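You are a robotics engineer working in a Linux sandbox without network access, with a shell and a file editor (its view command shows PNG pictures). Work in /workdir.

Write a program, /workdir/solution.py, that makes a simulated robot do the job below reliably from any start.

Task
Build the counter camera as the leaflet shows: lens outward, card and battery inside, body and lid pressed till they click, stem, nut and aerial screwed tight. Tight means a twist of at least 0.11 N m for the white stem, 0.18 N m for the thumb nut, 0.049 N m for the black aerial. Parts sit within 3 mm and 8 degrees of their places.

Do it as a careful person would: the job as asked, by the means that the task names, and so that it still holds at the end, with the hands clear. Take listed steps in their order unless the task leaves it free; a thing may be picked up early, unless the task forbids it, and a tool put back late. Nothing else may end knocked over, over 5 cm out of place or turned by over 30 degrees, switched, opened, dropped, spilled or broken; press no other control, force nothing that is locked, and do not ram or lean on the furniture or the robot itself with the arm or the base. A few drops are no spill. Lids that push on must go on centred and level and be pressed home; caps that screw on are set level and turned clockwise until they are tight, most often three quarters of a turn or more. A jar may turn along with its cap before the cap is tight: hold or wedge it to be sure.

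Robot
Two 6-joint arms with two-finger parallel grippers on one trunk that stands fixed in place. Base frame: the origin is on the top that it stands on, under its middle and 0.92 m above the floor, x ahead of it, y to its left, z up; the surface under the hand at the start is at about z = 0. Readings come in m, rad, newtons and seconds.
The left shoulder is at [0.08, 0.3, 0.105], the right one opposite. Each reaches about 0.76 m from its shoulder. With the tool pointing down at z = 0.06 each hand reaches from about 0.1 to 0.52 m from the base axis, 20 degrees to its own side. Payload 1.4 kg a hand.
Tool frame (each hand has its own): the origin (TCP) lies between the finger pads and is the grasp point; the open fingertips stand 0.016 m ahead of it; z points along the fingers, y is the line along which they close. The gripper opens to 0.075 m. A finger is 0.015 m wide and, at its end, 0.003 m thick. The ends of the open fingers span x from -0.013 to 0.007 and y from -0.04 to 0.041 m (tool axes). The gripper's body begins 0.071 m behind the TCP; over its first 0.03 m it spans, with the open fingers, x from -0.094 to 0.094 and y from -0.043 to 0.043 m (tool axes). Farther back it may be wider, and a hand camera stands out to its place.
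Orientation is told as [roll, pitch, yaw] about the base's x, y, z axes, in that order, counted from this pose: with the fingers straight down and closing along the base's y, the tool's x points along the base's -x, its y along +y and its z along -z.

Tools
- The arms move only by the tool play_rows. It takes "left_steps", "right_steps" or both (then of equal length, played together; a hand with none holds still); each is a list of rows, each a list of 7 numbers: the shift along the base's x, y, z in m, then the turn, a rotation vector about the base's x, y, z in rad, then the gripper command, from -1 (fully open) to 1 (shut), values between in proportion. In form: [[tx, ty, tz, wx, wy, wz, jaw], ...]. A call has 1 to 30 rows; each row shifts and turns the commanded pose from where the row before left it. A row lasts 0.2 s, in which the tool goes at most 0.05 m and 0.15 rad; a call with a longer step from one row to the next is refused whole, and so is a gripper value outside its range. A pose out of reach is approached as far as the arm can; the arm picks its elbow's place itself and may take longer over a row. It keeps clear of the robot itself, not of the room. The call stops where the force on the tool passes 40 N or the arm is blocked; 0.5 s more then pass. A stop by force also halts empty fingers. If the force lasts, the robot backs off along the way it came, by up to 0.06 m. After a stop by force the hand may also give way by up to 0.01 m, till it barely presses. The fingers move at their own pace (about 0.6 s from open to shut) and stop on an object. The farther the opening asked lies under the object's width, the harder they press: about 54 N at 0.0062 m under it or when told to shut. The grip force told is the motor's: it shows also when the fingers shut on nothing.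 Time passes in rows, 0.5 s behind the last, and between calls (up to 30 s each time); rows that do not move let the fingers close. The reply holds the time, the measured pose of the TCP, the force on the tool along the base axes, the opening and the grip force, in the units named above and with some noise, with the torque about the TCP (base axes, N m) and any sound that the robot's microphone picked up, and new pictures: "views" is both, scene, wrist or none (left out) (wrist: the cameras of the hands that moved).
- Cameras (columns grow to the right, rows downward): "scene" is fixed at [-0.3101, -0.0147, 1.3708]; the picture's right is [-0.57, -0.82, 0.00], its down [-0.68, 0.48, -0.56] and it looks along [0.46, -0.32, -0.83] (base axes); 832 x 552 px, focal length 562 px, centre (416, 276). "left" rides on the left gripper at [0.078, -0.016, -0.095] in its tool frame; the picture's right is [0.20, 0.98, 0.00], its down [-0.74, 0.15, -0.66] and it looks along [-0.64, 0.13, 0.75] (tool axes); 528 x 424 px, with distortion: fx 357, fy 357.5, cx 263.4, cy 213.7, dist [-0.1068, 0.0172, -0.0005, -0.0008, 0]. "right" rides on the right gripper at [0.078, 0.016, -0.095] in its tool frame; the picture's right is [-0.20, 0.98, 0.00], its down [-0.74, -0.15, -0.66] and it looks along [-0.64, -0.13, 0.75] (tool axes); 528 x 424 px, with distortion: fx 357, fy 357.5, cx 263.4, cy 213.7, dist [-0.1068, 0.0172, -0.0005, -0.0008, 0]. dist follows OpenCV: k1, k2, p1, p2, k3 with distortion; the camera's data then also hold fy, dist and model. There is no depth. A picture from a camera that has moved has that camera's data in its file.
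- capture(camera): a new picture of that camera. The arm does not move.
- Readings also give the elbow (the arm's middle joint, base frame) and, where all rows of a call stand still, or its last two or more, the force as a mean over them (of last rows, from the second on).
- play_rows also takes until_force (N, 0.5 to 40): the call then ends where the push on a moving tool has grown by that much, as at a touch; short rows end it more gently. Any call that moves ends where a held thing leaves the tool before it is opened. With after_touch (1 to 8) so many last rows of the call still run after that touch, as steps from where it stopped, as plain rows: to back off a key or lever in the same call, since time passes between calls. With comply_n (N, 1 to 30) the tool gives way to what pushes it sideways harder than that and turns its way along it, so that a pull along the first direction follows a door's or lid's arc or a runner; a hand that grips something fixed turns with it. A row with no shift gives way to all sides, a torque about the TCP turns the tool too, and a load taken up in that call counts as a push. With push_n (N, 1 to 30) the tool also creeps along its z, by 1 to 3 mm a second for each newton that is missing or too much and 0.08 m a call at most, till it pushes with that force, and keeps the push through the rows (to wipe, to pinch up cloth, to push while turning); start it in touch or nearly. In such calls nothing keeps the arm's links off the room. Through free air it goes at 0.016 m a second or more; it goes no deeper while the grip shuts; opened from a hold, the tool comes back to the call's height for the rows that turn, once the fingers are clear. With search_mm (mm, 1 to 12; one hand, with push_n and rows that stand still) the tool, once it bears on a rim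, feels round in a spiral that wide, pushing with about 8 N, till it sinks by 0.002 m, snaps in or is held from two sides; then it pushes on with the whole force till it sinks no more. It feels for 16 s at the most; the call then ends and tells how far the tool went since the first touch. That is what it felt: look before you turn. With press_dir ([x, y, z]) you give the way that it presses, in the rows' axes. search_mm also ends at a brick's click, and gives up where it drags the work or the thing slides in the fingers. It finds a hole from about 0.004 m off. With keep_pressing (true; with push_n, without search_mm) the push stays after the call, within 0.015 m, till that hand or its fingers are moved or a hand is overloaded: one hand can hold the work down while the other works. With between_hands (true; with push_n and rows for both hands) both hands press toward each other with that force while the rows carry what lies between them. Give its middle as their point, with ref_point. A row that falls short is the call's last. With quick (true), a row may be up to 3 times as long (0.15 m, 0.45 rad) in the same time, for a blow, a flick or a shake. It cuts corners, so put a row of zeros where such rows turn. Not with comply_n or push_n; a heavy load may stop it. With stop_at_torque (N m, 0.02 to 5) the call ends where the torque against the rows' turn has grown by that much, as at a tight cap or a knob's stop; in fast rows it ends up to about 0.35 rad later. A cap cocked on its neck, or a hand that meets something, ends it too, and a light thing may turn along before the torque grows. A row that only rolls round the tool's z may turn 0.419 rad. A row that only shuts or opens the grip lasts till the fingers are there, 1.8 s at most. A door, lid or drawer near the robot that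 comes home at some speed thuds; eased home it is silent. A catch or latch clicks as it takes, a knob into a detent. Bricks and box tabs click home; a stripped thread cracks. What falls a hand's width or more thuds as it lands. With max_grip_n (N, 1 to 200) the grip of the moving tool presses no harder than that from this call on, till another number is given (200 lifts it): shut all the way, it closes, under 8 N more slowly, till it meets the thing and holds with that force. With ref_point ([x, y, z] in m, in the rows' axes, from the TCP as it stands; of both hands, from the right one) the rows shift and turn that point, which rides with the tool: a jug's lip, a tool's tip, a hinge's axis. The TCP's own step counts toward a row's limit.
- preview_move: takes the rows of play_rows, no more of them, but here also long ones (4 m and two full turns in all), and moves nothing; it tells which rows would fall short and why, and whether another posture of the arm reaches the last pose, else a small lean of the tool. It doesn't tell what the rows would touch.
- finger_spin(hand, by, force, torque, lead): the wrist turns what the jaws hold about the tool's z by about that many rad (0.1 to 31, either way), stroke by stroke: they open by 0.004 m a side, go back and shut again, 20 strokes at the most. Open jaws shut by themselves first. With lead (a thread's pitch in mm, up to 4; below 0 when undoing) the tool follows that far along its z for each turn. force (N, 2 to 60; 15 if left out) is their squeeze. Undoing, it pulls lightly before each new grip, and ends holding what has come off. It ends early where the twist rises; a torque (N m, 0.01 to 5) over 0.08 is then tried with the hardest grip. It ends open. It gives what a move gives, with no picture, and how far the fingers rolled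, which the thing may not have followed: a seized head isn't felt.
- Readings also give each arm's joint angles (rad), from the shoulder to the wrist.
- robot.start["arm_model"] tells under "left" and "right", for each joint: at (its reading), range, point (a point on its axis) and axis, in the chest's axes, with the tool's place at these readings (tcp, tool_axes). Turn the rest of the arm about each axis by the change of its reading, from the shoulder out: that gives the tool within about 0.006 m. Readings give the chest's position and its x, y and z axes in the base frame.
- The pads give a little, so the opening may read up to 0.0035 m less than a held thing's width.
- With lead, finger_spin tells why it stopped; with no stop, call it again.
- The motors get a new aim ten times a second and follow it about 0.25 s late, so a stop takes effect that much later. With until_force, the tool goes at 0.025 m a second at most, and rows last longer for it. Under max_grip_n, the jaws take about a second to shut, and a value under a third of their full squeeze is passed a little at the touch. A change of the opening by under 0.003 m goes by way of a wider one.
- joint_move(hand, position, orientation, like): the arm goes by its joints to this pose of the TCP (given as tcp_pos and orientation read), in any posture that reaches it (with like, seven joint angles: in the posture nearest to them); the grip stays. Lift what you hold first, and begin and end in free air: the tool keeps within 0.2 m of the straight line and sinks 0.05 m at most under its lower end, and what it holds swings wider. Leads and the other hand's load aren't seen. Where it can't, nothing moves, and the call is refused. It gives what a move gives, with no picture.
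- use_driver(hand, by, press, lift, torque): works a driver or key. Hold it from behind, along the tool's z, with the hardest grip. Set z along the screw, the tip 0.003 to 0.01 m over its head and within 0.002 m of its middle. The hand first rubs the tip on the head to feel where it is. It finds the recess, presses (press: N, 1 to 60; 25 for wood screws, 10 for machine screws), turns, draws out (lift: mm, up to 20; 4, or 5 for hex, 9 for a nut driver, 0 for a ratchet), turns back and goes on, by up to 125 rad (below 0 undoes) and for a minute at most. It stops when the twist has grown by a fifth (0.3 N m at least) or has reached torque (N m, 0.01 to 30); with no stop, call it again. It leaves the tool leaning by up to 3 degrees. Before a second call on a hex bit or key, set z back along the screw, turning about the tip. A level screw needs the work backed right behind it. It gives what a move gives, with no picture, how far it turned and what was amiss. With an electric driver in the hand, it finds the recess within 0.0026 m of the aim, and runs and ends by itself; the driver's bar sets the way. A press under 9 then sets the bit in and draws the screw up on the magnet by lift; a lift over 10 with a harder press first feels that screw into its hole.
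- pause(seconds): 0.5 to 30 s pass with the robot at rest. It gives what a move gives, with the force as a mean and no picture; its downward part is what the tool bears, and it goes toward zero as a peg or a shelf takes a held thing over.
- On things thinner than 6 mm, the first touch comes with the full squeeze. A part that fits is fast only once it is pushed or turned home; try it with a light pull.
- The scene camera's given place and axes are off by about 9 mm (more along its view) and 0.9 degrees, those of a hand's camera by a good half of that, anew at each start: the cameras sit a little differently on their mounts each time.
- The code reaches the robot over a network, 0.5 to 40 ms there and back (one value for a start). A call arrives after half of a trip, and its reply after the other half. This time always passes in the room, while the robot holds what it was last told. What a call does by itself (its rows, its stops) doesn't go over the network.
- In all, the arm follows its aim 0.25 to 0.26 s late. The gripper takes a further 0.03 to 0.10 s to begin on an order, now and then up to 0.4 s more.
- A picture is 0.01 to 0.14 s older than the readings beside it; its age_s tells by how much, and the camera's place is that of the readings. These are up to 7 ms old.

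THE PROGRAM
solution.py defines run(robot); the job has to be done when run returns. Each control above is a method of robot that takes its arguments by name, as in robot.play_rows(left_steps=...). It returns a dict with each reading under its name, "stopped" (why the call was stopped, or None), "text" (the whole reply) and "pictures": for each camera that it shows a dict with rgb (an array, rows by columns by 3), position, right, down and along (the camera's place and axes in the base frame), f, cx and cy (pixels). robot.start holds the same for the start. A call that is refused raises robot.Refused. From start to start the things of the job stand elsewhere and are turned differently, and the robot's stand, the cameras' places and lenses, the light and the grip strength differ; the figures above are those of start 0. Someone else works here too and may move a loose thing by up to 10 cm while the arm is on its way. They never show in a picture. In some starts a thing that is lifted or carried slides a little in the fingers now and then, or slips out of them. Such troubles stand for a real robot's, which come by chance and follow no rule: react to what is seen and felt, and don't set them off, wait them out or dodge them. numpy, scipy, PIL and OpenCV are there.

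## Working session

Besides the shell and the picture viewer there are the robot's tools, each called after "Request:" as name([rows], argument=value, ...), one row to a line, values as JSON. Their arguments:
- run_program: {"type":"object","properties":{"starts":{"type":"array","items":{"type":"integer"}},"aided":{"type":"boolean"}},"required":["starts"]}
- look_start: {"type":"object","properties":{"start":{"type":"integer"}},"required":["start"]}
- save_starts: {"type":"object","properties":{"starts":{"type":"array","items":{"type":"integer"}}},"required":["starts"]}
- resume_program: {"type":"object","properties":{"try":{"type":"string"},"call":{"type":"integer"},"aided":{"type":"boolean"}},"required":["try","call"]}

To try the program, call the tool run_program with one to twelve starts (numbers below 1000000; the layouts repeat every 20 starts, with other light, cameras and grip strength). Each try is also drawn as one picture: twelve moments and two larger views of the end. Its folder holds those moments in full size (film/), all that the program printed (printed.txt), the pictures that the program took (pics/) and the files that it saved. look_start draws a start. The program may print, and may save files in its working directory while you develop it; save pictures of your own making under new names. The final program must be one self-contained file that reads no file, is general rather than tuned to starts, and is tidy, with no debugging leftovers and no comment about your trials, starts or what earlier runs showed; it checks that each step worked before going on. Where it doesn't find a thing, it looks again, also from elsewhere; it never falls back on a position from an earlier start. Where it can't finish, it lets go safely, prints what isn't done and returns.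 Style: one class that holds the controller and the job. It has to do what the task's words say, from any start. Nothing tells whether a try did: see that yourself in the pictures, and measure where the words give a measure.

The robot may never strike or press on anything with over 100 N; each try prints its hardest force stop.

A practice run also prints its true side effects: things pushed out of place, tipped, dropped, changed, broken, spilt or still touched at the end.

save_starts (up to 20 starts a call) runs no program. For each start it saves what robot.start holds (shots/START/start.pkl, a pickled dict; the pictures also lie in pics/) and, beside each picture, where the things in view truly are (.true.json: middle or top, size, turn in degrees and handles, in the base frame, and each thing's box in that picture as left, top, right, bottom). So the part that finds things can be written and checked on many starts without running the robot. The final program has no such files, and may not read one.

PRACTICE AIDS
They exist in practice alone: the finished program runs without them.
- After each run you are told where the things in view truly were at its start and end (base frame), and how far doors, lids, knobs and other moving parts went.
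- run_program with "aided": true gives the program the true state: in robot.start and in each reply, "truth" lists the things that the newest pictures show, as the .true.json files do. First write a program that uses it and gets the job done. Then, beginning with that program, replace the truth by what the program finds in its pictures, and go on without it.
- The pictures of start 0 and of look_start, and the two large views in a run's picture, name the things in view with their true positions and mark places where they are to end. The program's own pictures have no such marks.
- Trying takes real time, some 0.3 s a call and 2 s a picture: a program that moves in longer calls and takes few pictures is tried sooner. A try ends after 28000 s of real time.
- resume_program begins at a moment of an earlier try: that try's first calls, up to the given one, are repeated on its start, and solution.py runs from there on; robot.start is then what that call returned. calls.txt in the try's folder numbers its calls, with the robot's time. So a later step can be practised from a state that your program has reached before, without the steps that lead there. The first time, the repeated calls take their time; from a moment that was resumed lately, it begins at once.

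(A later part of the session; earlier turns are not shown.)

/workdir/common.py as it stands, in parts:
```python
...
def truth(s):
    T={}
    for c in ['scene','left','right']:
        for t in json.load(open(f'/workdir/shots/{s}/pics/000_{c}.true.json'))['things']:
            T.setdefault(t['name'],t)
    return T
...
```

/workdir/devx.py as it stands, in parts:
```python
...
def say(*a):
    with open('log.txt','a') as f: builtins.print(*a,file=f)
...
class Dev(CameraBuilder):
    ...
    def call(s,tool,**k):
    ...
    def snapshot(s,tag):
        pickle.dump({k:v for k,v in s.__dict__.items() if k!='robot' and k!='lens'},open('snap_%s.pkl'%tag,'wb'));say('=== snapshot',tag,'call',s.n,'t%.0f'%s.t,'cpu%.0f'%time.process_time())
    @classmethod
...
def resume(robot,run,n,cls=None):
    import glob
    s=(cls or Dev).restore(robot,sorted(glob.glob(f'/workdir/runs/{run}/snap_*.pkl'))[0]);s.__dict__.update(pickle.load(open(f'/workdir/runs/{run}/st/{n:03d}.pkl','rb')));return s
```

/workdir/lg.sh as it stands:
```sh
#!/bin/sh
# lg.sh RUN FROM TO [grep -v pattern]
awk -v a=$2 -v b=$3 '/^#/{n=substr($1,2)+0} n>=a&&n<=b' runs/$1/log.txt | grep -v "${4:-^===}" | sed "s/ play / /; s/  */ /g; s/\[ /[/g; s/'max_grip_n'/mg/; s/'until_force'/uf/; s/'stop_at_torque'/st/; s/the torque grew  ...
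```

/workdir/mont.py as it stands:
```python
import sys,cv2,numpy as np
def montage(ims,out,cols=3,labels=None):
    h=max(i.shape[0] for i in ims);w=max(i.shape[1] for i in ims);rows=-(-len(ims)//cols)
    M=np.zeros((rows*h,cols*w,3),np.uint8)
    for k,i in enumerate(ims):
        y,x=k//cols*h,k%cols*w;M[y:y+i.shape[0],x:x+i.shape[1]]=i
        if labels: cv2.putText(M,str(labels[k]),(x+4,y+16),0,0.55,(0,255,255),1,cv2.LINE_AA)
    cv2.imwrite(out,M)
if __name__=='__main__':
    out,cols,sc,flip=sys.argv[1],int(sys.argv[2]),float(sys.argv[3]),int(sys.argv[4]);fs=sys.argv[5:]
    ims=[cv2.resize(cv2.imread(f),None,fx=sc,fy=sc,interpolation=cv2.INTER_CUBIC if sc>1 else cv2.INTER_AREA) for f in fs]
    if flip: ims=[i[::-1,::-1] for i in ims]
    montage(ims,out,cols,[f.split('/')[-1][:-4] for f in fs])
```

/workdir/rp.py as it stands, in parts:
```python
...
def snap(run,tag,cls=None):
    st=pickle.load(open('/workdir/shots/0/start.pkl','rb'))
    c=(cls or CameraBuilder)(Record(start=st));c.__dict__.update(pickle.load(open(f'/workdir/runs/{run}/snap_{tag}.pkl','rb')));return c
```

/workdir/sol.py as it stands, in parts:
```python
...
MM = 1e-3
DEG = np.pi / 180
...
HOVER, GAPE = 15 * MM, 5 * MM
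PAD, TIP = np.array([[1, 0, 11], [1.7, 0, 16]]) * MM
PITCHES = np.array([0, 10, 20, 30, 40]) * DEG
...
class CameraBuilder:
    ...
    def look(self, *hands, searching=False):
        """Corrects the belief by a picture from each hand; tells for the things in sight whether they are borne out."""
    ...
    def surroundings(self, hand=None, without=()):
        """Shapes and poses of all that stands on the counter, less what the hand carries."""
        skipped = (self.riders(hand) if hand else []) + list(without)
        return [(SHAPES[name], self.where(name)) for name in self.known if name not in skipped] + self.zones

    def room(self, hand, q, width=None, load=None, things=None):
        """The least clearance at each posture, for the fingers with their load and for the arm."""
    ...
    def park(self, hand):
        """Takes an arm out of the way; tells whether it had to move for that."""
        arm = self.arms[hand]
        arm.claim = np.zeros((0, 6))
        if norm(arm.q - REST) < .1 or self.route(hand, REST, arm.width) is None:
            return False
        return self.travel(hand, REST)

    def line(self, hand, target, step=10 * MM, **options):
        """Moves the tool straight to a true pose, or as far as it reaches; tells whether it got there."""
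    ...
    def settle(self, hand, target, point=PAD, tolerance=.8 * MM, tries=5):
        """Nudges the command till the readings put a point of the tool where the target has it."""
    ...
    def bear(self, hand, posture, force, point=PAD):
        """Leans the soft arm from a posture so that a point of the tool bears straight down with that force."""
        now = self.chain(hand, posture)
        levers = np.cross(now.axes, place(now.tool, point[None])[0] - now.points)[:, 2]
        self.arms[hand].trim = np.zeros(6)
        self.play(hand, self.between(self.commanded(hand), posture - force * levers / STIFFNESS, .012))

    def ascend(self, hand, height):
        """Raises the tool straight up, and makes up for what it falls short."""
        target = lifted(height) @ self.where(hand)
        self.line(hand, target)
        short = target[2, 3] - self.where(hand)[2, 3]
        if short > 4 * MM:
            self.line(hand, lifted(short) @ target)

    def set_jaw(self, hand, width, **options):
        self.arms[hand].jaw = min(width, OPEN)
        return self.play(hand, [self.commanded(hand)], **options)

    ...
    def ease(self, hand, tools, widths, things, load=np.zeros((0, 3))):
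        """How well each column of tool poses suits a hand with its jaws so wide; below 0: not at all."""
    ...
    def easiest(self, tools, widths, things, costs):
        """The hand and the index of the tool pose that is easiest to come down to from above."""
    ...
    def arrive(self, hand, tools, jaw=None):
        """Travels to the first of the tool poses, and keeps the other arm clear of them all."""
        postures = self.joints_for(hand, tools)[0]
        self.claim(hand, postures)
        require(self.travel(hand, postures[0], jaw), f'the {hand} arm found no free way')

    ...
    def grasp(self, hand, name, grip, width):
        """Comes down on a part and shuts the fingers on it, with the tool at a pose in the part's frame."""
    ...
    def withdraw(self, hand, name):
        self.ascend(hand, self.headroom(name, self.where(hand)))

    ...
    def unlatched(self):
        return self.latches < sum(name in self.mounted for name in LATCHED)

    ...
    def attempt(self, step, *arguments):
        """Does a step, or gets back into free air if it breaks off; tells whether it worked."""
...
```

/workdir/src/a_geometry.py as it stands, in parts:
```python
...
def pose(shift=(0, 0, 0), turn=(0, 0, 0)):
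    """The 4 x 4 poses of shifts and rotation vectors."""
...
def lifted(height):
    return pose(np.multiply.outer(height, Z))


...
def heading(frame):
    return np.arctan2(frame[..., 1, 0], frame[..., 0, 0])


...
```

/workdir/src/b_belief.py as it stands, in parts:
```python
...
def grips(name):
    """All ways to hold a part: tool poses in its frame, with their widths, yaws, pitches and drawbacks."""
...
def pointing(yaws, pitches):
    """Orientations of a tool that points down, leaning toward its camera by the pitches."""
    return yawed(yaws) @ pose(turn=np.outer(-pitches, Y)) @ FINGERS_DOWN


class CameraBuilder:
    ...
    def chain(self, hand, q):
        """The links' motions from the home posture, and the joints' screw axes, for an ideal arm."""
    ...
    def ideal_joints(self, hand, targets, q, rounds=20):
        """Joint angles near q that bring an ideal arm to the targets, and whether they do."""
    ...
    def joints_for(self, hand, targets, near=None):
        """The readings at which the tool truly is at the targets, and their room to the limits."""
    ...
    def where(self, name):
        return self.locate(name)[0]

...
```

```bash
cd /workdir; for d in runs/0{09,10,11,12,13,14,15,16,17,18,19,21}*; do [ -f $d/log.txt ] && grep -q "pop" $d/log.txt && { echo "== $d"; grep "REARM\|HEARD\|snapshot [a-z]* \|no hand has room" $d/log.txt | sed "s/HEARD //; s/[][']//g; s/=== snapshot //; s/ call.*//; s/PRINT Setback: no hand.*/x/" | sed -n '/^lid\|pop/,$p' | tr '\n' ';'; echo; }; done; W=120 ./lg.sh 021_start38 518 535 "look\|^==="; W=120 ./lg.sh 021_start42 574 592 "look\|^==="
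```

```text
== runs/011_start12
lid;
== runs/012_start12
lid;aerial;
== runs/014_start12

== runs/015_start20
lid;596 snap 2;aerial;624 pop 1;
== runs/015_start22
lid;717 pop 0;746 snap 1;763 snap, pop 1;
== runs/015_start23
628 pop 0;629 snap 1;lid;677 snap 2;aerial;707 pop 1;PRINT Trying again: no hand has room to get there;PRINT Trying again: no hand has room to get there;PRINT Trying again: no hand has room to get there;PRINT Trying again: no hand has room to get there;PRINT Trying again: no hand has room to get there;PRINT Trying again: no hand has room to get there;PRINT Trying again: no hand has room to get there;
== runs/015_start24
lid;693 snap 2;aerial;724 pop 1;850 snap 2;
== runs/015_start25
lid;543 pop 0;631 snap 1;642 pop 0;680 thud 0;
== runs/015_start27
lid;563 snap 2;aerial;605 pop 1;780 snap 2;
== runs/017_start27
794 pop 1;
== runs/019_start28
lid;691 pop 0;728 snap 1;REARM 736 lid 0.005;745 pop 0;762 snap 1;REARM 766 lid 0.006;775 pop 0;787 snap 1;REARM 809 lid 0.005;818 pop 0;835 snap 1;REARM 839 lid 0.006;849 pop 0;867 snap 1;REARM 884 lid 0.005;893 pop 0;896 snap 1;897 pop 0;REARM 915 lid 0.006;927 snap 1;930 pop 0;REARM 959 lid 0.005;REARM 991 lid 0.006;REARM 1036 lid 0.005;1049 snap 1;1050 pop 0;REARM 1068 lid 0.006;REARM 1116 lid 0.005;REARM 1148 lid 0.006;REARM 1193 lid 0.005;REARM 1225 lid 0.006;
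== runs/019_start29
lid;aerial;629 pop 1;756 snap 2;758 snap 3;retighten;
== runs/019_start32
lid;687 snap 2;aerial;734 pop 1;REARM 857 lid 0.005;869 snap 2;retighten;
== runs/019_start35
lid;656 snap 2;aerial;694 pop 1;REARM 845 lid 0.005;x;REARM 845 aerial 0.008;859 snap 2;retighten;
== runs/021_start37
lid;614 snap 2;aerial;645 pop 1;REARM 758 aerial 0.008;REARM 786 body 0.005;793 snap 2;800 pop 1;REARM 820 lid 0.005;x;REARM 820 aerial 0.01;836 snap 2;retighten;
== runs/021_start38
lid;518 snap, pop 1;REARM 522 body 0.005;534 snap 2;aerial;retighten;
== runs/021_start39
lid;594 snap 2;aerial;641 pop 1;REARM 733 aerial 0.008;REARM 761 body 0.005;767 snap 2;773 pop 1;775 snap 2;retighten;
== runs/021_start40
lid;545 snap 2;aerial;592 pop 1;REARM 737 aerial 0.008;761 snap 2;retighten;
== runs/021_start42
573 pop 0;REARM 579 body 0.005;590 snap 1;lid;625 snap 2;aerial;658 pop 1;REARM 783 aerial 0.008;REARM 816 body 0.005;REARM 819 lid 0.005;x;REARM 821 aerial 0.01;848 snap 2;retighten;865 pop 1;REARM 920 aerial 0.008;REARM 948 body 0.005;REARM 951 lid 0.005;x;REARM 951 aerial 0.01;REARM 983 lid 0.007;x;REARM 992 aerial 0.008;REARM 1002 body 0.005;x;REARM 1005 lid 0.005;x;REARM 1006 aerial 0.01;1036 snap 2;
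== runs/021_start43
lid;587 snap 2;aerial;677 pop 1;REARM 824 aerial 0.008;REARM 854 body 0.005;x;REARM 854 lid 0.005;x;REARM 854 aerial 0.01;REARM 884 lid 0.007;x;REARM 896 aerial 0.008;REARM 926 body 0.005;x;REARM 926 lid 0.005;x;REARM 926 aerial 0.01;REARM 956 lid 0.007;x;REARM 968 aerial 0.008;REARM 998 body 0.005;x;REARM 998 lid 0.005;x;REARM 998 aerial 0.01;REARM 1029 lid 0.007;x;REARM 1041 aerial 0.008;REARM 1073 body 0.005;x;REARM 1073 lid 0.005;x;REARM 1073 aerial 0.01;1098 snap 2;retighten;
#518 l n2 [310.3 2.6 191.6] F[-4 4 11] M0.04 w0.0 g0 heard: snap, pop
HEARD 518 ['snap, pop'] 1
#519 l n2 [310.7 1.3 190.6] F[-1 2 15] M-0.01 w0.0 g0 
#520 l n1 [311.9 -0.3 190.1] F[-3 2 18] M0.01 w0.0 g0 
#521 l n8 [312.1 0.8 195.5] F[-1 1 2] M0.01 w0.0 g0 
#522 l n4 [312.6 0.6 224 ] F[-2 2 -3] M0.03 w0.0 g0 
REARM 522 body 0.005
#523 l n3 [304.1 10.9 193.2] F[0 -0 1] M0.01 w72.4 g0 
#525 l n1 [303.1 8.3 194.3] F[0 -0 1] M0.04 w72.4 g0 
#526 l n6 [302.4 10.8 142.3] F[0 -2 1] M0.05 w72.4 g0 {uf: 15} 
#528 l n1 [302.1 9.9 145.7] F[1 -3 2] M-0.03 w72.4 g0 
#529 l n1 [302.5 10 145.5] F[0 1 -0] M0.03 w55.7 g45 {mg: 45} 
#530 l n1 [302.3 9.9 145.5] F[-1 0 0] M0.03 w55.7 g34 {mg: 40} 
#531 l n2 [302.6 9.1 148 ] F[-1 1 -2] M-0.07 w55.7 g34 
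#532 l n1 [302.9 9.2 150.7] F[-1 2 -3] M0.00 w55.7 g34 
#533 l n2 [302.4 9.9 145.4] F[0 0 1] M-0.02 w55.7 g34 
#534 l n2 [302.3 9.4 143.5] F[0 1 4] M-0.03 w55.7 g34 heard: snap
HEARD 534 ['snap'] 2
#535 l n2 [302.6 9.7 144.2] F[-1 3 -1] M-0.06 w55.7 g33 
#576 l n1 [353.6 4.5 180.7] F[-0 -0 0] M0.01 w40.8 g0 
#577 l n3 [353.4 5.1 208.3] F[-3 2 -2] M-0.01 w40.6 g0 
REARM 579 body 0.005
#580 l n5 [349.7 24.5 194.8] F[2 -1 1] M0.00 w71.9 g0 
#582 l n1 [350.1 24.8 194.9] F[-1 -0 -1] M0.02 w71.9 g0 
#583 l n6 [349.1 26.5 145 ] F[1 -1 1] M0.01 w71.9 g0 {uf: 15} 
#585 l n1 [349.3 26.9 144.9] F[-2 2 -0] M0.01 w55.6 g43 {mg: 45} 
#586 l n1 [349.1 26.6 145.1] F[-0 -1 0] M0.00 w55.7 g33 {mg: 40} 
#587 l n3 [347.9 25.4 148.1] F[-2 2 -4] M-0.03 w55.7 g32 
#588 l n1 [347.9 25.4 150.7] F[-2 1 -4] M-0.02 w55.7 g32 
#589 l n3 [349.1 27 144.9] F[1 -1 2] M0.02 w55.7 g33 
#590 l n3 [350.1 27.1 143 ] F[1 -1 4] M0.00 w55.7 g33 heard: snap
HEARD 590 ['snap'] 1
#591 l n3 [349.9 26.9 143.9] F[-0 -1 1] M0.00 w55.7 g33 
#592 l n1 [349.5 26.8 142.9] F[1 -1 1] M-0.01 w65.7 g0 
```

```bash
cd /workdir; export OMP_NUM_THREADS=1; W=110 ./lg.sh 021_start37 758 786 "look\|^===" | cut -c1-75; cat > t1.py <<'E'
from rp import *
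for s in (37,38,39,40,42,43):
    c=snap(f'021_start{s}','retighten');things=c.surroundings(without=['body']);out=[]
    for at in ((0,2.7,42),(0,-12,52),(0,18,52)):
        Y_,P=np.array(list(itertools.product((90,270),np.arange(0,91,10)))).T*DEG
        tools=c.where('body')@pose(np.multiply(at,MM))@pointing(Y_,P)@pose(-PAD)
        for h in SIDE:
            e=c.ease(h,lifted(np.array([0,.015,.0375]))[:,None]@tools,.066,things)
            out+=['%s%s:%d/%d'%(h[0],at[1],y/DEG,p/DEG) for y,p,v in zip(Y_,P,e) if v>0]
    print(s,(c.where('body')[:2,3]*1e3).round(),round(heading(c.where('body'))/DEG),*out)
E
python3 t1.py
```

```text
#758 l n4 [276.5 91.9 224.2] F[0 1 -1] M0.00 w0.0 g5 
REARM 758 aerial 0.008
#759 l n10 [268 55.6 276.5] F[1 -0 1] M-0.01 w29.3 g0 
#761 l n1 [266.4 54.5 275.7] F[-0 1 -0] M-0.03 w29.3 g0 
#762 l n8 [266.8 55.2 201.9] F[1 -2 1] M0.03 w29.3 g0 {uf: 15} 
#764 l n1 [264.5 54 201.5] F[-0 0 0] M0.02 w13.2 g16 {mg: 20} 
#765 l n1 [264.7 54.1 201.5] F[-1 -0 1] M0.00 w12.9 g32 {mg: 40} 
#766 l n2 [264.6 54.4 205.3] F[1 -2 -1] M0.02 w12.9 g32 
#767 l n1 [263.6 55.4 209 ] F[0 -0 -2] M-0.02 w12.9 g32 
#768 l n1 [263.5 55.3 210.7] F[1 -1 -2] M-0.03 w12.9 g33 
#769 l n3 [264.5 55 202.3] F[-1 0 1] M0.00 w12.9 g32 
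#770 l n2 [264.3 55.2 200.9] F[-0 0 4] M0.00 w12.9 g33 
#771 l n2 [264.1 54.8 201.6] F[0 -0 2] M-0.04 w12.9 g32 
#772 l n1 [264 54.7 201.6] F[0 1 -0] M0.03 w23.7 g0 
#773 l n8 [263.3 54.7 274.7] F[-1 2 -4] M0.01 w23.7 g0 
#774 l n9 [275.5 92.4 210 ] F[1 0 1] M-0.02 w23.7 g0 
#775 l n1 [275.2 92.3 208.1] F[0 -0 1] M-0.02 w0.0 g36 
#777 l n2 [277.5 91.1 196.5] F[1 -0 1] M0.02 w0.0 g36 
#778 l n1 [277.3 90.9 196 ] F[0 0 2] M-0.02 w0.0 g35 
#779 l n2 [277.6 91.1 195.4] F[-1 1 1] M0.03 w0.0 g36 
#780 l n2 [277.6 91.4 194.9] F[1 -1 9] M-0.02 w0.0 g36 
#781 l n2 [277.6 91.3 194.3] F[-2 2 10] M-0.04 w0.0 g36 
#782 l n2 [278 90.9 193.5] F[-3 3 14] M-0.03 w0.0 g35 
#783 l n2 [278.4 90.6 191.4] F[-3 2 16] M0.02 w0.0 g36 
#784 l n1 [278.5 90.4 190.4] F[-4 2 18] M-0.02 w0.0 g36 
#785 l n6 [278.1 89.9 195.8] F[-2 2 2] M-0.03 w0.0 g36 
#786 l n4 [278.6 89.7 224.4] F[-1 1 -2] M0.03 w0.0 g36 
REARM 786 body 0.005
37 [276.  82.] 158 l2.7:90/40 l2.7:90/50 l2.7:90/59 r2.7:270/70 r2.7:270/80 r-12:270/80 l18:90/70 r18:270/59 r18:270/70 r18:270/80 r18:270/90
38 [304.   9.] 40 l2.7:270/70 l2.7:270/80 l-12:270/80 l18:270/50 l18:270/59 l18:270/70 l18:270/80 l18:270/90
39 [329.  32.] -122 l2.7:90/40 l2.7:90/50 l2.7:90/59 l2.7:90/70 l2.7:90/80 l2.7:90/90 l-12:90/29 l-12:90/40 l-12:90/50 l-12:90/59 l-12:90/70 l-12:90/80 l-12:90/90 l18:90/70 l18:90/80 l18:90/90
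40 [333.  78.] -126 l2.7:90/40 l2.7:90/50 l2.7:90/59 l2.7:90/70 l2.7:90/80 l2.7:90/90 l-12:90/29 l-12:90/40 l-12:90/50 l-12:90/59 l-12:90/70 l-12:90/80 l-12:90/90 l18:90/70 l18:90/80 l18:90/90
42 [376.  29.] 21 l2.7:270/59 l2.7:270/70 l2.7:270/80 r2.7:90/50 r2.7:90/59 l-12:270/70 r-12:90/59 l18:270/50 l18:270/59 l18:270/70 l18:270/80 l18:270/90
43 [228.  43.] 130
```

```bash
cd /workdir; cat > exp.py <<'E'
from devx import *
class Ex(Dev):
    pics=False
    def tr(s,tag):
        s.snap('right');B=s.truth['body'];say('T',tag,s.latches,*[(k,s.truth[k]['centre'],s.truth[k]['yaw'],s.truth[k]['tilt']) for k in('body','lid','aerial') if k in s.truth],B['foot_top_z'])
    def poke(s,at,forces):
        yaws, pitches = np.array(list(itertools.product(np.arange(12) * 30 * DEG, PITCHES))).T
        touches = pose(np.multiply(at,MM)) @ pointing(yaws, pitches) @ pose(-TIP)
        e=s.ease('left',lifted(np.array([.004,.02,.04]))[:,None]@s.where('body')@touches,MM,s.surroundings())
        k=(np.where(e>0,e-pitches,-9)).argmax();say('poke',at,e[k],yaws[k]/DEG,pitches[k]/DEG);touch=touches[k];hand='left'
        s.arrive(hand, lifted(np.array([.04, 0])) @ s.where('body') @ touch, 0);s.look(hand)
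        s.line(hand, lifted(3 * MM) @ s.where('body') @ touch)
        s.settle(hand, lifted(2 * MM) @ s.where('body') @ touch, TIP, 2 * MM, 3)
        s.line(hand, lifted(-MM) @ s.where('body') @ touch);q=s.arms[hand].q
        for f in forces:
            if s.unlatched():s.bear(hand,q,f,TIP)
        s.tr('poked');s.bear(hand,s.arms[hand].q,0);s.ascend(hand,.04)
    def hoist(s,height,force=40):
        handle='aerial';ways, things = grips(handle), s.surroundings(without=[handle])
        hand, choice = s.easiest(s.where(handle) @ ways.tools, ways.widths + 2 * GAPE, things, ways.costs)
        s.grasp(hand, handle, ways.tools[choice], ways.widths[choice])
        arm, start = s.arms[hand], s.where(hand)[2, 3]
        s.set_jaw(hand, 0, max_grip_n=force);posture = arm.q
        for f in range(4, 14):
            if s.where(hand)[2, 3] < start + height:s.bear(hand, posture, -f);s.tr('lift')
        s.bear(hand,posture,0);s.tr('down');s.bear(hand, arm.q, 0)
        s.set_jaw(hand, ways.widths[choice] + 2 * GAPE);s.withdraw(hand, handle);s.tr('free')
E
cat > solution.py <<'E'
import sys; sys.path.insert(0,'/workdir')
from exp import *
@guard
def run(robot):
    s=resume(robot,'021_start43',844,Ex);h='left';s.look(h)
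    s.poke((18,24,61),(4,8,12))
    if s.unlatched():
        s.hoist(.008)
        s.poke((0,-8,84),(4,8,12))
    if s.unlatched():s.poke((0,8,84),(4,8,12))
    if s.unlatched():s.poke((18,24,61),(4,8,12))
    if s.unlatched():
        s.hoist(.010,200)
        s.poke((0,-8,84),(4,8,12))
    if s.unlatched():s.poke((18,24,61),(4,8,12))
E
```

```text
(no output)
```

Request:
resume_program(try="021_start43", call=844, aided=true)

```text
start 43: the program ran to its end; ended at 1169 s after 8 calls; force stops 0; side effects: none; picture: runs/023_start43/film.png
truly, at the start (base frame, m): round black foot middle [0.169, -0.007, 0.017], turned 91.0 degrees; grey arm middle [0.409, -0.025, 0.007], turned 89.0 degrees; red memory card middle [0.196, -0.137, 0.024], turned -93.0 degrees; orange battery middle [0.484, -0.176, 0.029], turned 105.0 degrees; white stem middle [0.404, 0.21, 0.059], turned -90.0 degrees; white camera body middle [0.41, -0.151, 0.036], turned 65.0 degrees; grey lid middle [0.469, 0.049, 0.012], turned -166.0 degrees; black aerial middle [0.405, 0.15, 0.052], turned -90.0 degrees; blue parts board middle [0.32, 0.18, 0.01], turned -90.0 degrees; green tray middle [0.527, -0.387, 0.008], turned -90.0 degrees; small green bag middle [0.298, -0.47, 0.049], its own corners [[0.194, -0.388, 0.049], [0.184, -0.538, 0.049], [0.384, -0.551, 0.048], [0.394, -0.401, 0.048]], 100% lying open; small red bag middle [0.296, -0.467, 0.045], its own corners [[0.187, -0.392, 0.044], [0.186, -0.542, 0.045], [0.386, -0.542, 0.044], [0.387, -0.392, 0.044]], 100% lying open; small red bag middle [0.297, -0.469, 0.041], its own corners [[0.187, -0.394, 0.041], [0.188, -0.544, 0.041], [0.388, -0.544, 0.04], [0.387, -0.394, 0.04]], 100% lying open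; small blue bag middle [0.294, -0.468, 0.037], its own corners [[0.185, -0.394, 0.037], [0.185, -0.544, 0.036], [0.385, -0.543, 0.036], [0.385, -0.393, 0.036]], 100% lying open; small red bag middle [0.293, -0.465, 0.033], its own corners [[0.178, -0.399, 0.032], [0.189, -0.548, 0.032], [0.389, -0.533, 0.032], [0.377, -0.384, 0.032]], 100% lying open; small red bag middle [0.294, -0.481, 0.051], its own corners [[0.19, -0.398, 0.051], [0.179, -0.547, 0.051], [0.379, -0.562, 0.05], [0.389, -0.412, 0.051]], 100% lying open
truly, at the end (base frame, m): round black foot middle [0.169, -0.007, 0.017], turned 90.0 degrees; grey arm middle [0.201, 0.023, 0.104], turned 132.0 degrees; white stem middle [0.169, -0.007, 0.073], turned -136.0 degrees; thumb nut middle [0.169, -0.007, 0.119], turned 174.0 degrees; white camera body middle [0.225, 0.044, 0.139], turned 132.0 degrees; grey lid middle [0.232, 0.05, 0.178], turned 131.0 degrees; black aerial middle [0.203, 0.025, 0.209], turned -32.0 degrees; blue parts block middle [0.222, -0.139, 0.01], turned -93.0 degrees; blue parts board middle [0.32, 0.18, 0.01], turned -90.0 degrees; spares drawer middle [0.042, 0.09, -0.092], slid to 0.0 (shut 0.0, open 0.25); camera leaflet middle [0.624, -0.078, 0.133], turned -90.0 degrees; small red bag middle [0.296, -0.467, 0.045], its own corners [[0.187, -0.392, 0.044], [0.186, -0.542, 0.045], [0.386, -0.542, 0.044], [0.387, -0.392, 0.044]], 100% lying open; small green bag middle [0.298, -0.47, 0.049], its own corners [[0.194, -0.388, 0.049], [0.184, -0.538, 0.049], [0.384, -0.551, 0.048], [0.394, -0.401, 0.048]], 100% lying open; small red bag middle [0.293, -0.465, 0.033], its own corners [[0.178, -0.399, 0.032], [0.189, -0.548, 0.032], [0.389, -0.533, 0.032], [0.377, -0.384,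 0.032]], 100% lying open; small red bag middle [0.297, -0.469, 0.041], its own corners [[0.187, -0.394, 0.041], [0.188, -0.544, 0.041], [0.388, -0.544, 0.04], [0.387, -0.394, 0.04]], 100% lying open; small blue bag middle [0.294, -0.468, 0.037], its own corners [[0.185, -0.394, 0.037], [0.185, -0.544, 0.036], [0.385, -0.543, 0.036], [0.385, -0.393, 0.036]], 100% lying open
truly, parts that move: spares drawer slides from 0 (shut) to 250 (open) mm: 0 at the start, 0 to 0 on the way, 0 at the end
```

```bash
cd /workdir; W=200 ./lg.sh 023_start43 0 2000 "look"
```

```text
poke (18, 24, 61) 0.24825038029485713 180.0 40.0
#846 l n8 [197.1 43.8 210.6] F[0 -1 1] M-0.04 w0.0 g0 
#848 l n4 [195.6 43.6 173.3] F[1 -0 1] M-0.03 w0.0 g0 
#849 l n1 [195.9 42.9 172.5] F[0 -0 1] M-0.02 w0.0 g0 heard: snap
HEARD 849 ['snap'] 2
T poked 2 ('body', [0.225, 0.044, 0.139], 132.0, 0) ('lid', [0.232, 0.05, 0.178], 131.0, 0) ('aerial', [0.203, 0.025, 0.209], -32.0, 0) [0.103, 0.175]
#851 l n2 [195.6 42.7 172.8] F[-0 1 -2] M-0.04 w0.0 g0 
#852 l n5 [195.2 41.7 212.8] F[1 1 -1] M0.03 w0.0 g0 
```

```bash
cd /workdir; W=170 ./lg.sh 021_start42 797 824 "^==="; W=150 ./lg.sh 021_start42 850 884 "look\|^==="; python3 mont.py v/m.png 4 0.4 0 runs/021_start42/ov_{786,801,818,820}.jpg 2>&1 | tail -1; ls runs/021_start42/ov_8[0-2]*
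```

```text
#797 r n1 [355 51.8 206.1] F[2 1 -1] M0.00 w12.9 g34 
#798 r n1 [355.1 52.3 208.3] F[-1 -1 -4] M-0.01 w12.9 g34 
#799 r n3 [355.5 51.8 200.1] F[1 2 2] M0.01 w12.9 g34 
#800 r n2 [355.8 52.6 198.1] F[0 -0 4] M0.04 w12.9 g34 
#801 r n3 [355.8 52.2 198.9] F[1 1 2] M0.00 w12.9 g34 
#802 r n1 [356 52 198.8] F[-0 1 -0] M0.01 w23.0 g0 
#803 r n8 [356.4 53.2 273.5] F[-3 -4 -4] M0.01 w23.0 g0 
#804 r n10 [363.4 17 208.2] F[1 0 0] M-0.04 w23.0 g0 
#805 r n1 [362.6 15.8 205.9] F[0 0 0] M0.00 w0.1 g33 
#806 look r body:98/69/3 lid:83/93/3 boar:20/100/0 aeri:69/92/2 leaf:35/100/0 nut:28/87/0
#807 r n2 [362.6 16.4 196.9] F[2 0 2] M0.00 w0.1 g32 
#808 r n1 [362.3 15.9 196.3] F[1 -0 0] M0.00 w0.1 g32 
#809 r n1 [362.1 15.6 196.4] F[1 -0 1] M-0.01 w0.1 g32 
#810 r n1 [362.1 15.6 196.2] F[1 0 2] M0.00 w0.1 g32 
#811 r n2 [362.4 16.1 195.5] F[-3 -3 3] M0.02 w0.1 g32 
#812 r n2 [364.2 16.3 194.6] F[-3 -3 6] M-0.02 w0.1 g32 
#813 r n2 [367.2 16.9 194 ] F[-2 -3 10] M0.04 w0.1 g32 
#814 r n2 [372.8 19.7 193.2] F[-2 -2 12] M0.00 w0.1 g32 
#815 r n11 [376.9 21 196.4] F[-0 -0 -1] M0.01 w0.1 g32 
#816 r n4 [377 20.7 227 ] F[-1 -2 -2] M-0.02 w0.1 g32 
REARM 816 body 0.005
#817 r n11 [360.3 26.4 199.2] F[-1 0 -1] M0.02 w71.9 g0 
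#818 look r righ:110/87/0 body:54/10/4! lid:81/24/7! leaf:44/88/1 boar:162/72/1 aeri:66/98/8w
PRINT Setback: the body was not where it had been seen
#819 r n4 [353.5 16.7 226 ] F[-4 -1 -4] M0.04 w71.9 g0 
REARM 819 lid 0.005
#820 l n9 [309.2 196.3 103.6] F[1 2 1] M0.01 w74.9 g0 
#821 look l left:100/86/0 boar:124/89/0 arm:30/50/3w! stem:38/81/3w leaf:50/80/0 nut:11/67/7! foot:111/72/0w
PRINT Setback: no hand has room to get there
REARM 821 aerial 0.01
#822 r n18 [335.1 -369.8 240.2] F[0 -1 0] M0.02 w71.9 g0 
#823 l n9 [361.1 51.6 266.6] F[-2 1 -2] M0.02 w74.9 g0 
#824 l n1 [360.2 50.7 266.8] F[-1 0 -0] M-0.03 w30.0 g0 
#850 r n4 [383.3 19.2 226.8] F[-2 -1 -2] M0.00 w0.0 g41 
DONE aerial [368 53 209] y21 | true [367, 55, 210] -29.0 0 rise 1.4 foot 89 stem-foot -128 arm-stem 63 nut-stem 65 aerial-body -53
BEARINGS [1.3 1.3 1.5 0.8 1.5 20.6]
#851 l n10 [347.7 102.7 145.2] F[-0 -0 1] M-0.02 w40.9 g0 
#852 r n13 [364.5 16.5 293.4] F[0 -2 -1] M0.00 w74.6 g0 the left forearm leant on something, up to 10 N | stops so far: 1 | STOP 6 (left): the arm was
#853 r n17 [296.4 -25.9 157.5] F[0 -0 1] M0.01 w74.6 g0 stops so far: 1
#854 join r n0 [295.8 -27 157.5] F[-3 0 -1] M-0.01 w74.6 g0 stops so far: 1
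#857 l n3 [342.9 100.8 125.9] F[1 -0 0] M0.00 w40.9 g0 {uf: 15} stops so far: 1
#858 l n1 [342.7 100.1 126 ] F[-0 0 -1] M-0.03 w40.9 g0 stops so far: 1
#859 l n1 [343.4 99.1 122.2] F[0 -1 0] M-0.01 w40.9 g0 stops so far: 1
#860 l n1 [343.6 99.2 122 ] F[-1 2 -1] M0.01 w40.9 g0 stops so far: 1
#861 l n1 [343.7 98.9 122.5] F[0 0 0] M0.03 w40.9 g0 stops so far: 1
#862 l n1 [344.7 100.5 122.5] F[-2 2 -1] M-0.06 w28.7 g21 {mg: 22.0} stops so far: 1
#863 l n4 [345.2 103.1 122.7] F[-1 1 0] M0.14 w27.2 g19 {st: 0.27} stops so far: 1
#864 l n1 [345.6 101.8 121.8] F[-1 1 0] M0.01 w38.9 g0 stops so far: 1
#865 l n5 [346.4 100.8 124.4] F[-2 1 -1] M-0.04 w38.9 g0 heard: pop | stops so far: 1
HEARD 865 ['pop'] 1
stroke 865 nut 3 False sq22 rise 0.0 foot 89.0
#868 l n1 [345.5 98.5 124.3] F[-0 0 -1] M-0.05 w38.9 g0 stops so far: 1
#869 l n1 [347.4 99.3 125.1] F[-1 1 -2] M-0.03 w38.9 g0 stops so far: 1
#870 l n1 [348.1 100.2 125.2] F[0 -1 1] M0.04 w38.9 g0 stops so far: 1
#871 l n1 [347.9 99.4 125.3] F[-2 -0 0] M0.05 w28.7 g19 {mg: 22.0} stops so far: 1
#872 l n4 [348.5 98.1 125 ] F[-0 -1 -1] M-0.10 w28.9 g22 {st: 0.27} stops so far: 1 | STOP 3 (left): TQ
#873 l n1 [348.6 98.5 125 ] F[1 0 0] M-0.08 w39.1 g0 stops so far: 1
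#874 l n3 [349.5 101.3 123.4] F[-2 2 -0] M-0.06 w39.1 g0 stops so far: 1
stroke 874 nut 3 True sq22 rise 0.3 foot 89.0
#877 l n1 [348.4 99.9 122.4] F[-1 0 -0] M-0.04 w39.1 g0 stops so far: 1
#878 l n3 [346.5 101.4 142.7] F[-0 0 -2] M-0.03 w39.1 g0 stops so far: 1
#879 l n1 [347.2 101.4 147.6] F[3 -0 0] M-0.08 w39.1 g0 stops so far: 1
PRINT Setback: the nut did not come tight
#880 r n3 [296.2 -28.1 183.6] F[-2 0 -1] M-0.03 w74.6 g0 stops so far: 1
#881 l n11 [354.2 92.8 155.4] F[1 -0 2] M0.04 w40.8 g0 stops so far: 1
#882 join l n0 [353.7 91.7 155.6] F[-1 1 3] M0.03 w40.8 g0 stops so far: 1
#883 r n11 [258.1 45.2 137.6] F[-1 0 -0] M0.02 w74.6 g0 stops so far: 1

runs/021_start42/ov_806.jpg
runs/021_start42/ov_818.jpg
runs/021_start42/ov_821.jpg
runs/021_start42/ov_825.jpg
runs/021_start42/ov_828.jpg
```

```bash
cd /workdir; grep -h "leant" runs/021_start42/log.txt | cut -c1-400; cat > solution.py <<'E'
import sys; sys.path.insert(0,'/workdir')
from exp import *
@guard
def run(robot):
    s=resume(robot,'021_start43',844,Ex);h='left';s.look(h);D=[]
    def rec(h):
        arm=s.arms[h];r=s.call('pause',seconds=1.5);now=s.chain(h,arm.q)
        w=np.r_[r[h+'_contact_force'],r[h+'_torque']];J=np.c_[np.cross(now.axes,now.tool[:3,3]-now.points),now.axes]
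        D.append((s.ideal_joints(h,arm.aim,arm.q)[0]-arm.q,J@w,w,arm.q,J))
    s.ascend(h,.05);s.park('left');s.park('right')
    for h,p,yaw,pitch in (('left',(.33,.0,0),-50,30),('right',(.36,.016,0),50,40),('left',(.45,0.02,0),-40,20)):
        arm=s.arms[h];T=pose(p)@pointing(np.array([yaw*DEG]),np.array([pitch*DEG]))[0]@pose(-TIP)
        say(h,s.joints_for(h,T),s.room(h,s.joints_for(h,T)[0],MM))
        if not s.attempt(s.arrive,h,lifted(np.array([.03,0]))@T,0):continue
        rec(h);s.line(h,lifted(.004)@T);rec(h);s.line(h,lifted(-.02)@T,until_force=4);s.ascend(h,.003);s.tie(h);s.line(h,lifted(-.004)@s.where(h));rec(h);q=arm.q
        for f in(0,4,8,12,15,18,8,0):s.bear(h,q,f,TIP);rec(h)
        s.ascend(h,.05);s.park(h)
    pickle.dump(D,open('D.pkl','wb'))
E
```

```text
#852 t1219 play r n13 [364.5  16.5 293.4] F[ 0. -2. -1.] M0.00 w74.6 g0  the left forearm leant on something, up to 10 N | stops so far: 1 | STOP 6 (left): the arm was blocked (arm near the other arm); cm
```

Request:
resume_program(try="021_start43", call=844, aided=true)

```text
start 43: the program ran to its end; ended at 1312 s after 90 calls; force stops 1, the hardest at 40 N; side effects: none; picture: runs/024_start43/film.png
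truly, at the start (base frame, m): round black foot middle [0.169, -0.007, 0.017], turned 91.0 degrees; grey arm middle [0.409, -0.025, 0.007], turned 89.0 degrees; red memory card middle [0.196, -0.137, 0.024], turned -93.0 degrees; orange battery middle [0.484, -0.176, 0.029], turned 105.0 degrees; white stem middle [0.404, 0.21, 0.059], turned -90.0 degrees; white camera body middle [0.41, -0.151, 0.036], turned 65.0 degrees; grey lid middle [0.469, 0.049, 0.012], turned -166.0 degrees; black aerial middle [0.405, 0.15, 0.052], turned -90.0 degrees; blue parts board middle [0.32, 0.18, 0.01], turned -90.0 degrees; green tray middle [0.527, -0.387, 0.008], turned -90.0 degrees; small green bag middle [0.298, -0.47, 0.049], its own corners [[0.194, -0.388, 0.049], [0.184, -0.538, 0.049], [0.384, -0.551, 0.048], [0.394, -0.401, 0.048]], 100% lying open; small red bag middle [0.296, -0.467, 0.045], its own corners [[0.187, -0.392, 0.044], [0.186, -0.542, 0.045], [0.386, -0.542, 0.044], [0.387, -0.392, 0.044]], 100% lying open; small red bag middle [0.297, -0.469, 0.041], its own corners [[0.187, -0.394, 0.041], [0.188, -0.544, 0.041], [0.388, -0.544, 0.04], [0.387, -0.394, 0.04]], 100% lying open; small blue bag middle [0.294, -0.468, 0.037], its own corners [[0.185, -0.394, 0.037], [0.185, -0.544, 0.036], [0.385, -0.543, 0.036], [0.385, -0.393, 0.036]], 100% lying open; small red bag middle [0.293, -0.465, 0.033], its own corners [[0.178, -0.399, 0.032], [0.189, -0.548, 0.032], [0.389, -0.533, 0.032], [0.377, -0.384, 0.032]], 100% lying open; small red bag middle [0.294, -0.481, 0.051], its own corners [[0.19, -0.398, 0.051], [0.179, -0.547, 0.051], [0.379, -0.562, 0.05], [0.389, -0.412, 0.051]], 100% lying open
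truly, at the end (base frame, m): round black foot middle [0.169, -0.007, 0.017], turned 90.0 degrees; grey arm middle [0.2, 0.024, 0.104], turned 134.0 degrees; white stem middle [0.169, -0.007, 0.073], turned -134.0 degrees; thumb nut middle [0.169, -0.007, 0.119], turned 177.0 degrees; white camera body middle [0.3, 0.043, 0.041], turned 42.0 degrees; grey lid middle [0.327, 0.013, 0.025], turned 42.0 degrees; black aerial middle [0.35, -0.013, 0.051], turned -142.0 degrees; small green bag middle [0.298, -0.47, 0.049], its own corners [[0.194, -0.388, 0.049], [0.184, -0.538, 0.049], [0.384, -0.551, 0.048], [0.394, -0.401, 0.048]], 100% lying open; small red bag middle [0.296, -0.467, 0.045], its own corners [[0.187, -0.392, 0.044], [0.186, -0.542, 0.045], [0.386, -0.542, 0.044], [0.387, -0.392, 0.044]], 100% lying open; small red bag middle [0.294, -0.481, 0.051], its own corners [[0.19, -0.398, 0.051], [0.179, -0.547, 0.051], [0.379, -0.562, 0.05], [0.389, -0.412, 0.051]], 100% lying open; small blue bag middle [0.296, -0.48, 0.047], its own corners [[0.19, -0.4, 0.047], [0.183, -0.55, 0.047], [0.383, -0.559, 0.046], [0.39, -0.409, 0.046]], 100% lying open; small red bag middle [0.297, -0.469, 0.041], its own corners [[0.187, -0.394, 0.041], [0.188, -0.544, 0.041], [0.388, -0.544, 0.04], [0.387, -0.394, 0.04]], 100% lying open; small blue bag middle [0.294, -0.468, 0.037], its own corners [[0.185, -0.394, 0.037], [0.185, -0.544, 0.036], [0.385, -0.543, 0.036], [0.385, -0.393, 0.036]], 100% lying open; small green bag middle [0.296, -0.48, 0.043], its own corners [[0.18, -0.415, 0.043], [0.193, -0.564, 0.042], [0.392, -0.548, 0.042], [0.38, -0.398, 0.042]], 100% lying open; small red bag middle [0.293, -0.465, 0.033], its own corners [[0.178, -0.399, 0.032], [0.189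, -0.548, 0.032], [0.389, -0.533, 0.032], [0.377, -0.384, 0.032]], 100% lying open; small blue bag middle [0.294, -0.481, 0.039], its own corners [[0.189, -0.399, 0.039], [0.18, -0.549, 0.038], [0.379, -0.562, 0.038], [0.389, -0.412, 0.038]], 100% lying open
truly, parts that move: spares drawer slides from 0 (shut) to 250 (open) mm: 0 at the start, 0 to 0 on the way, 0 at the end
```

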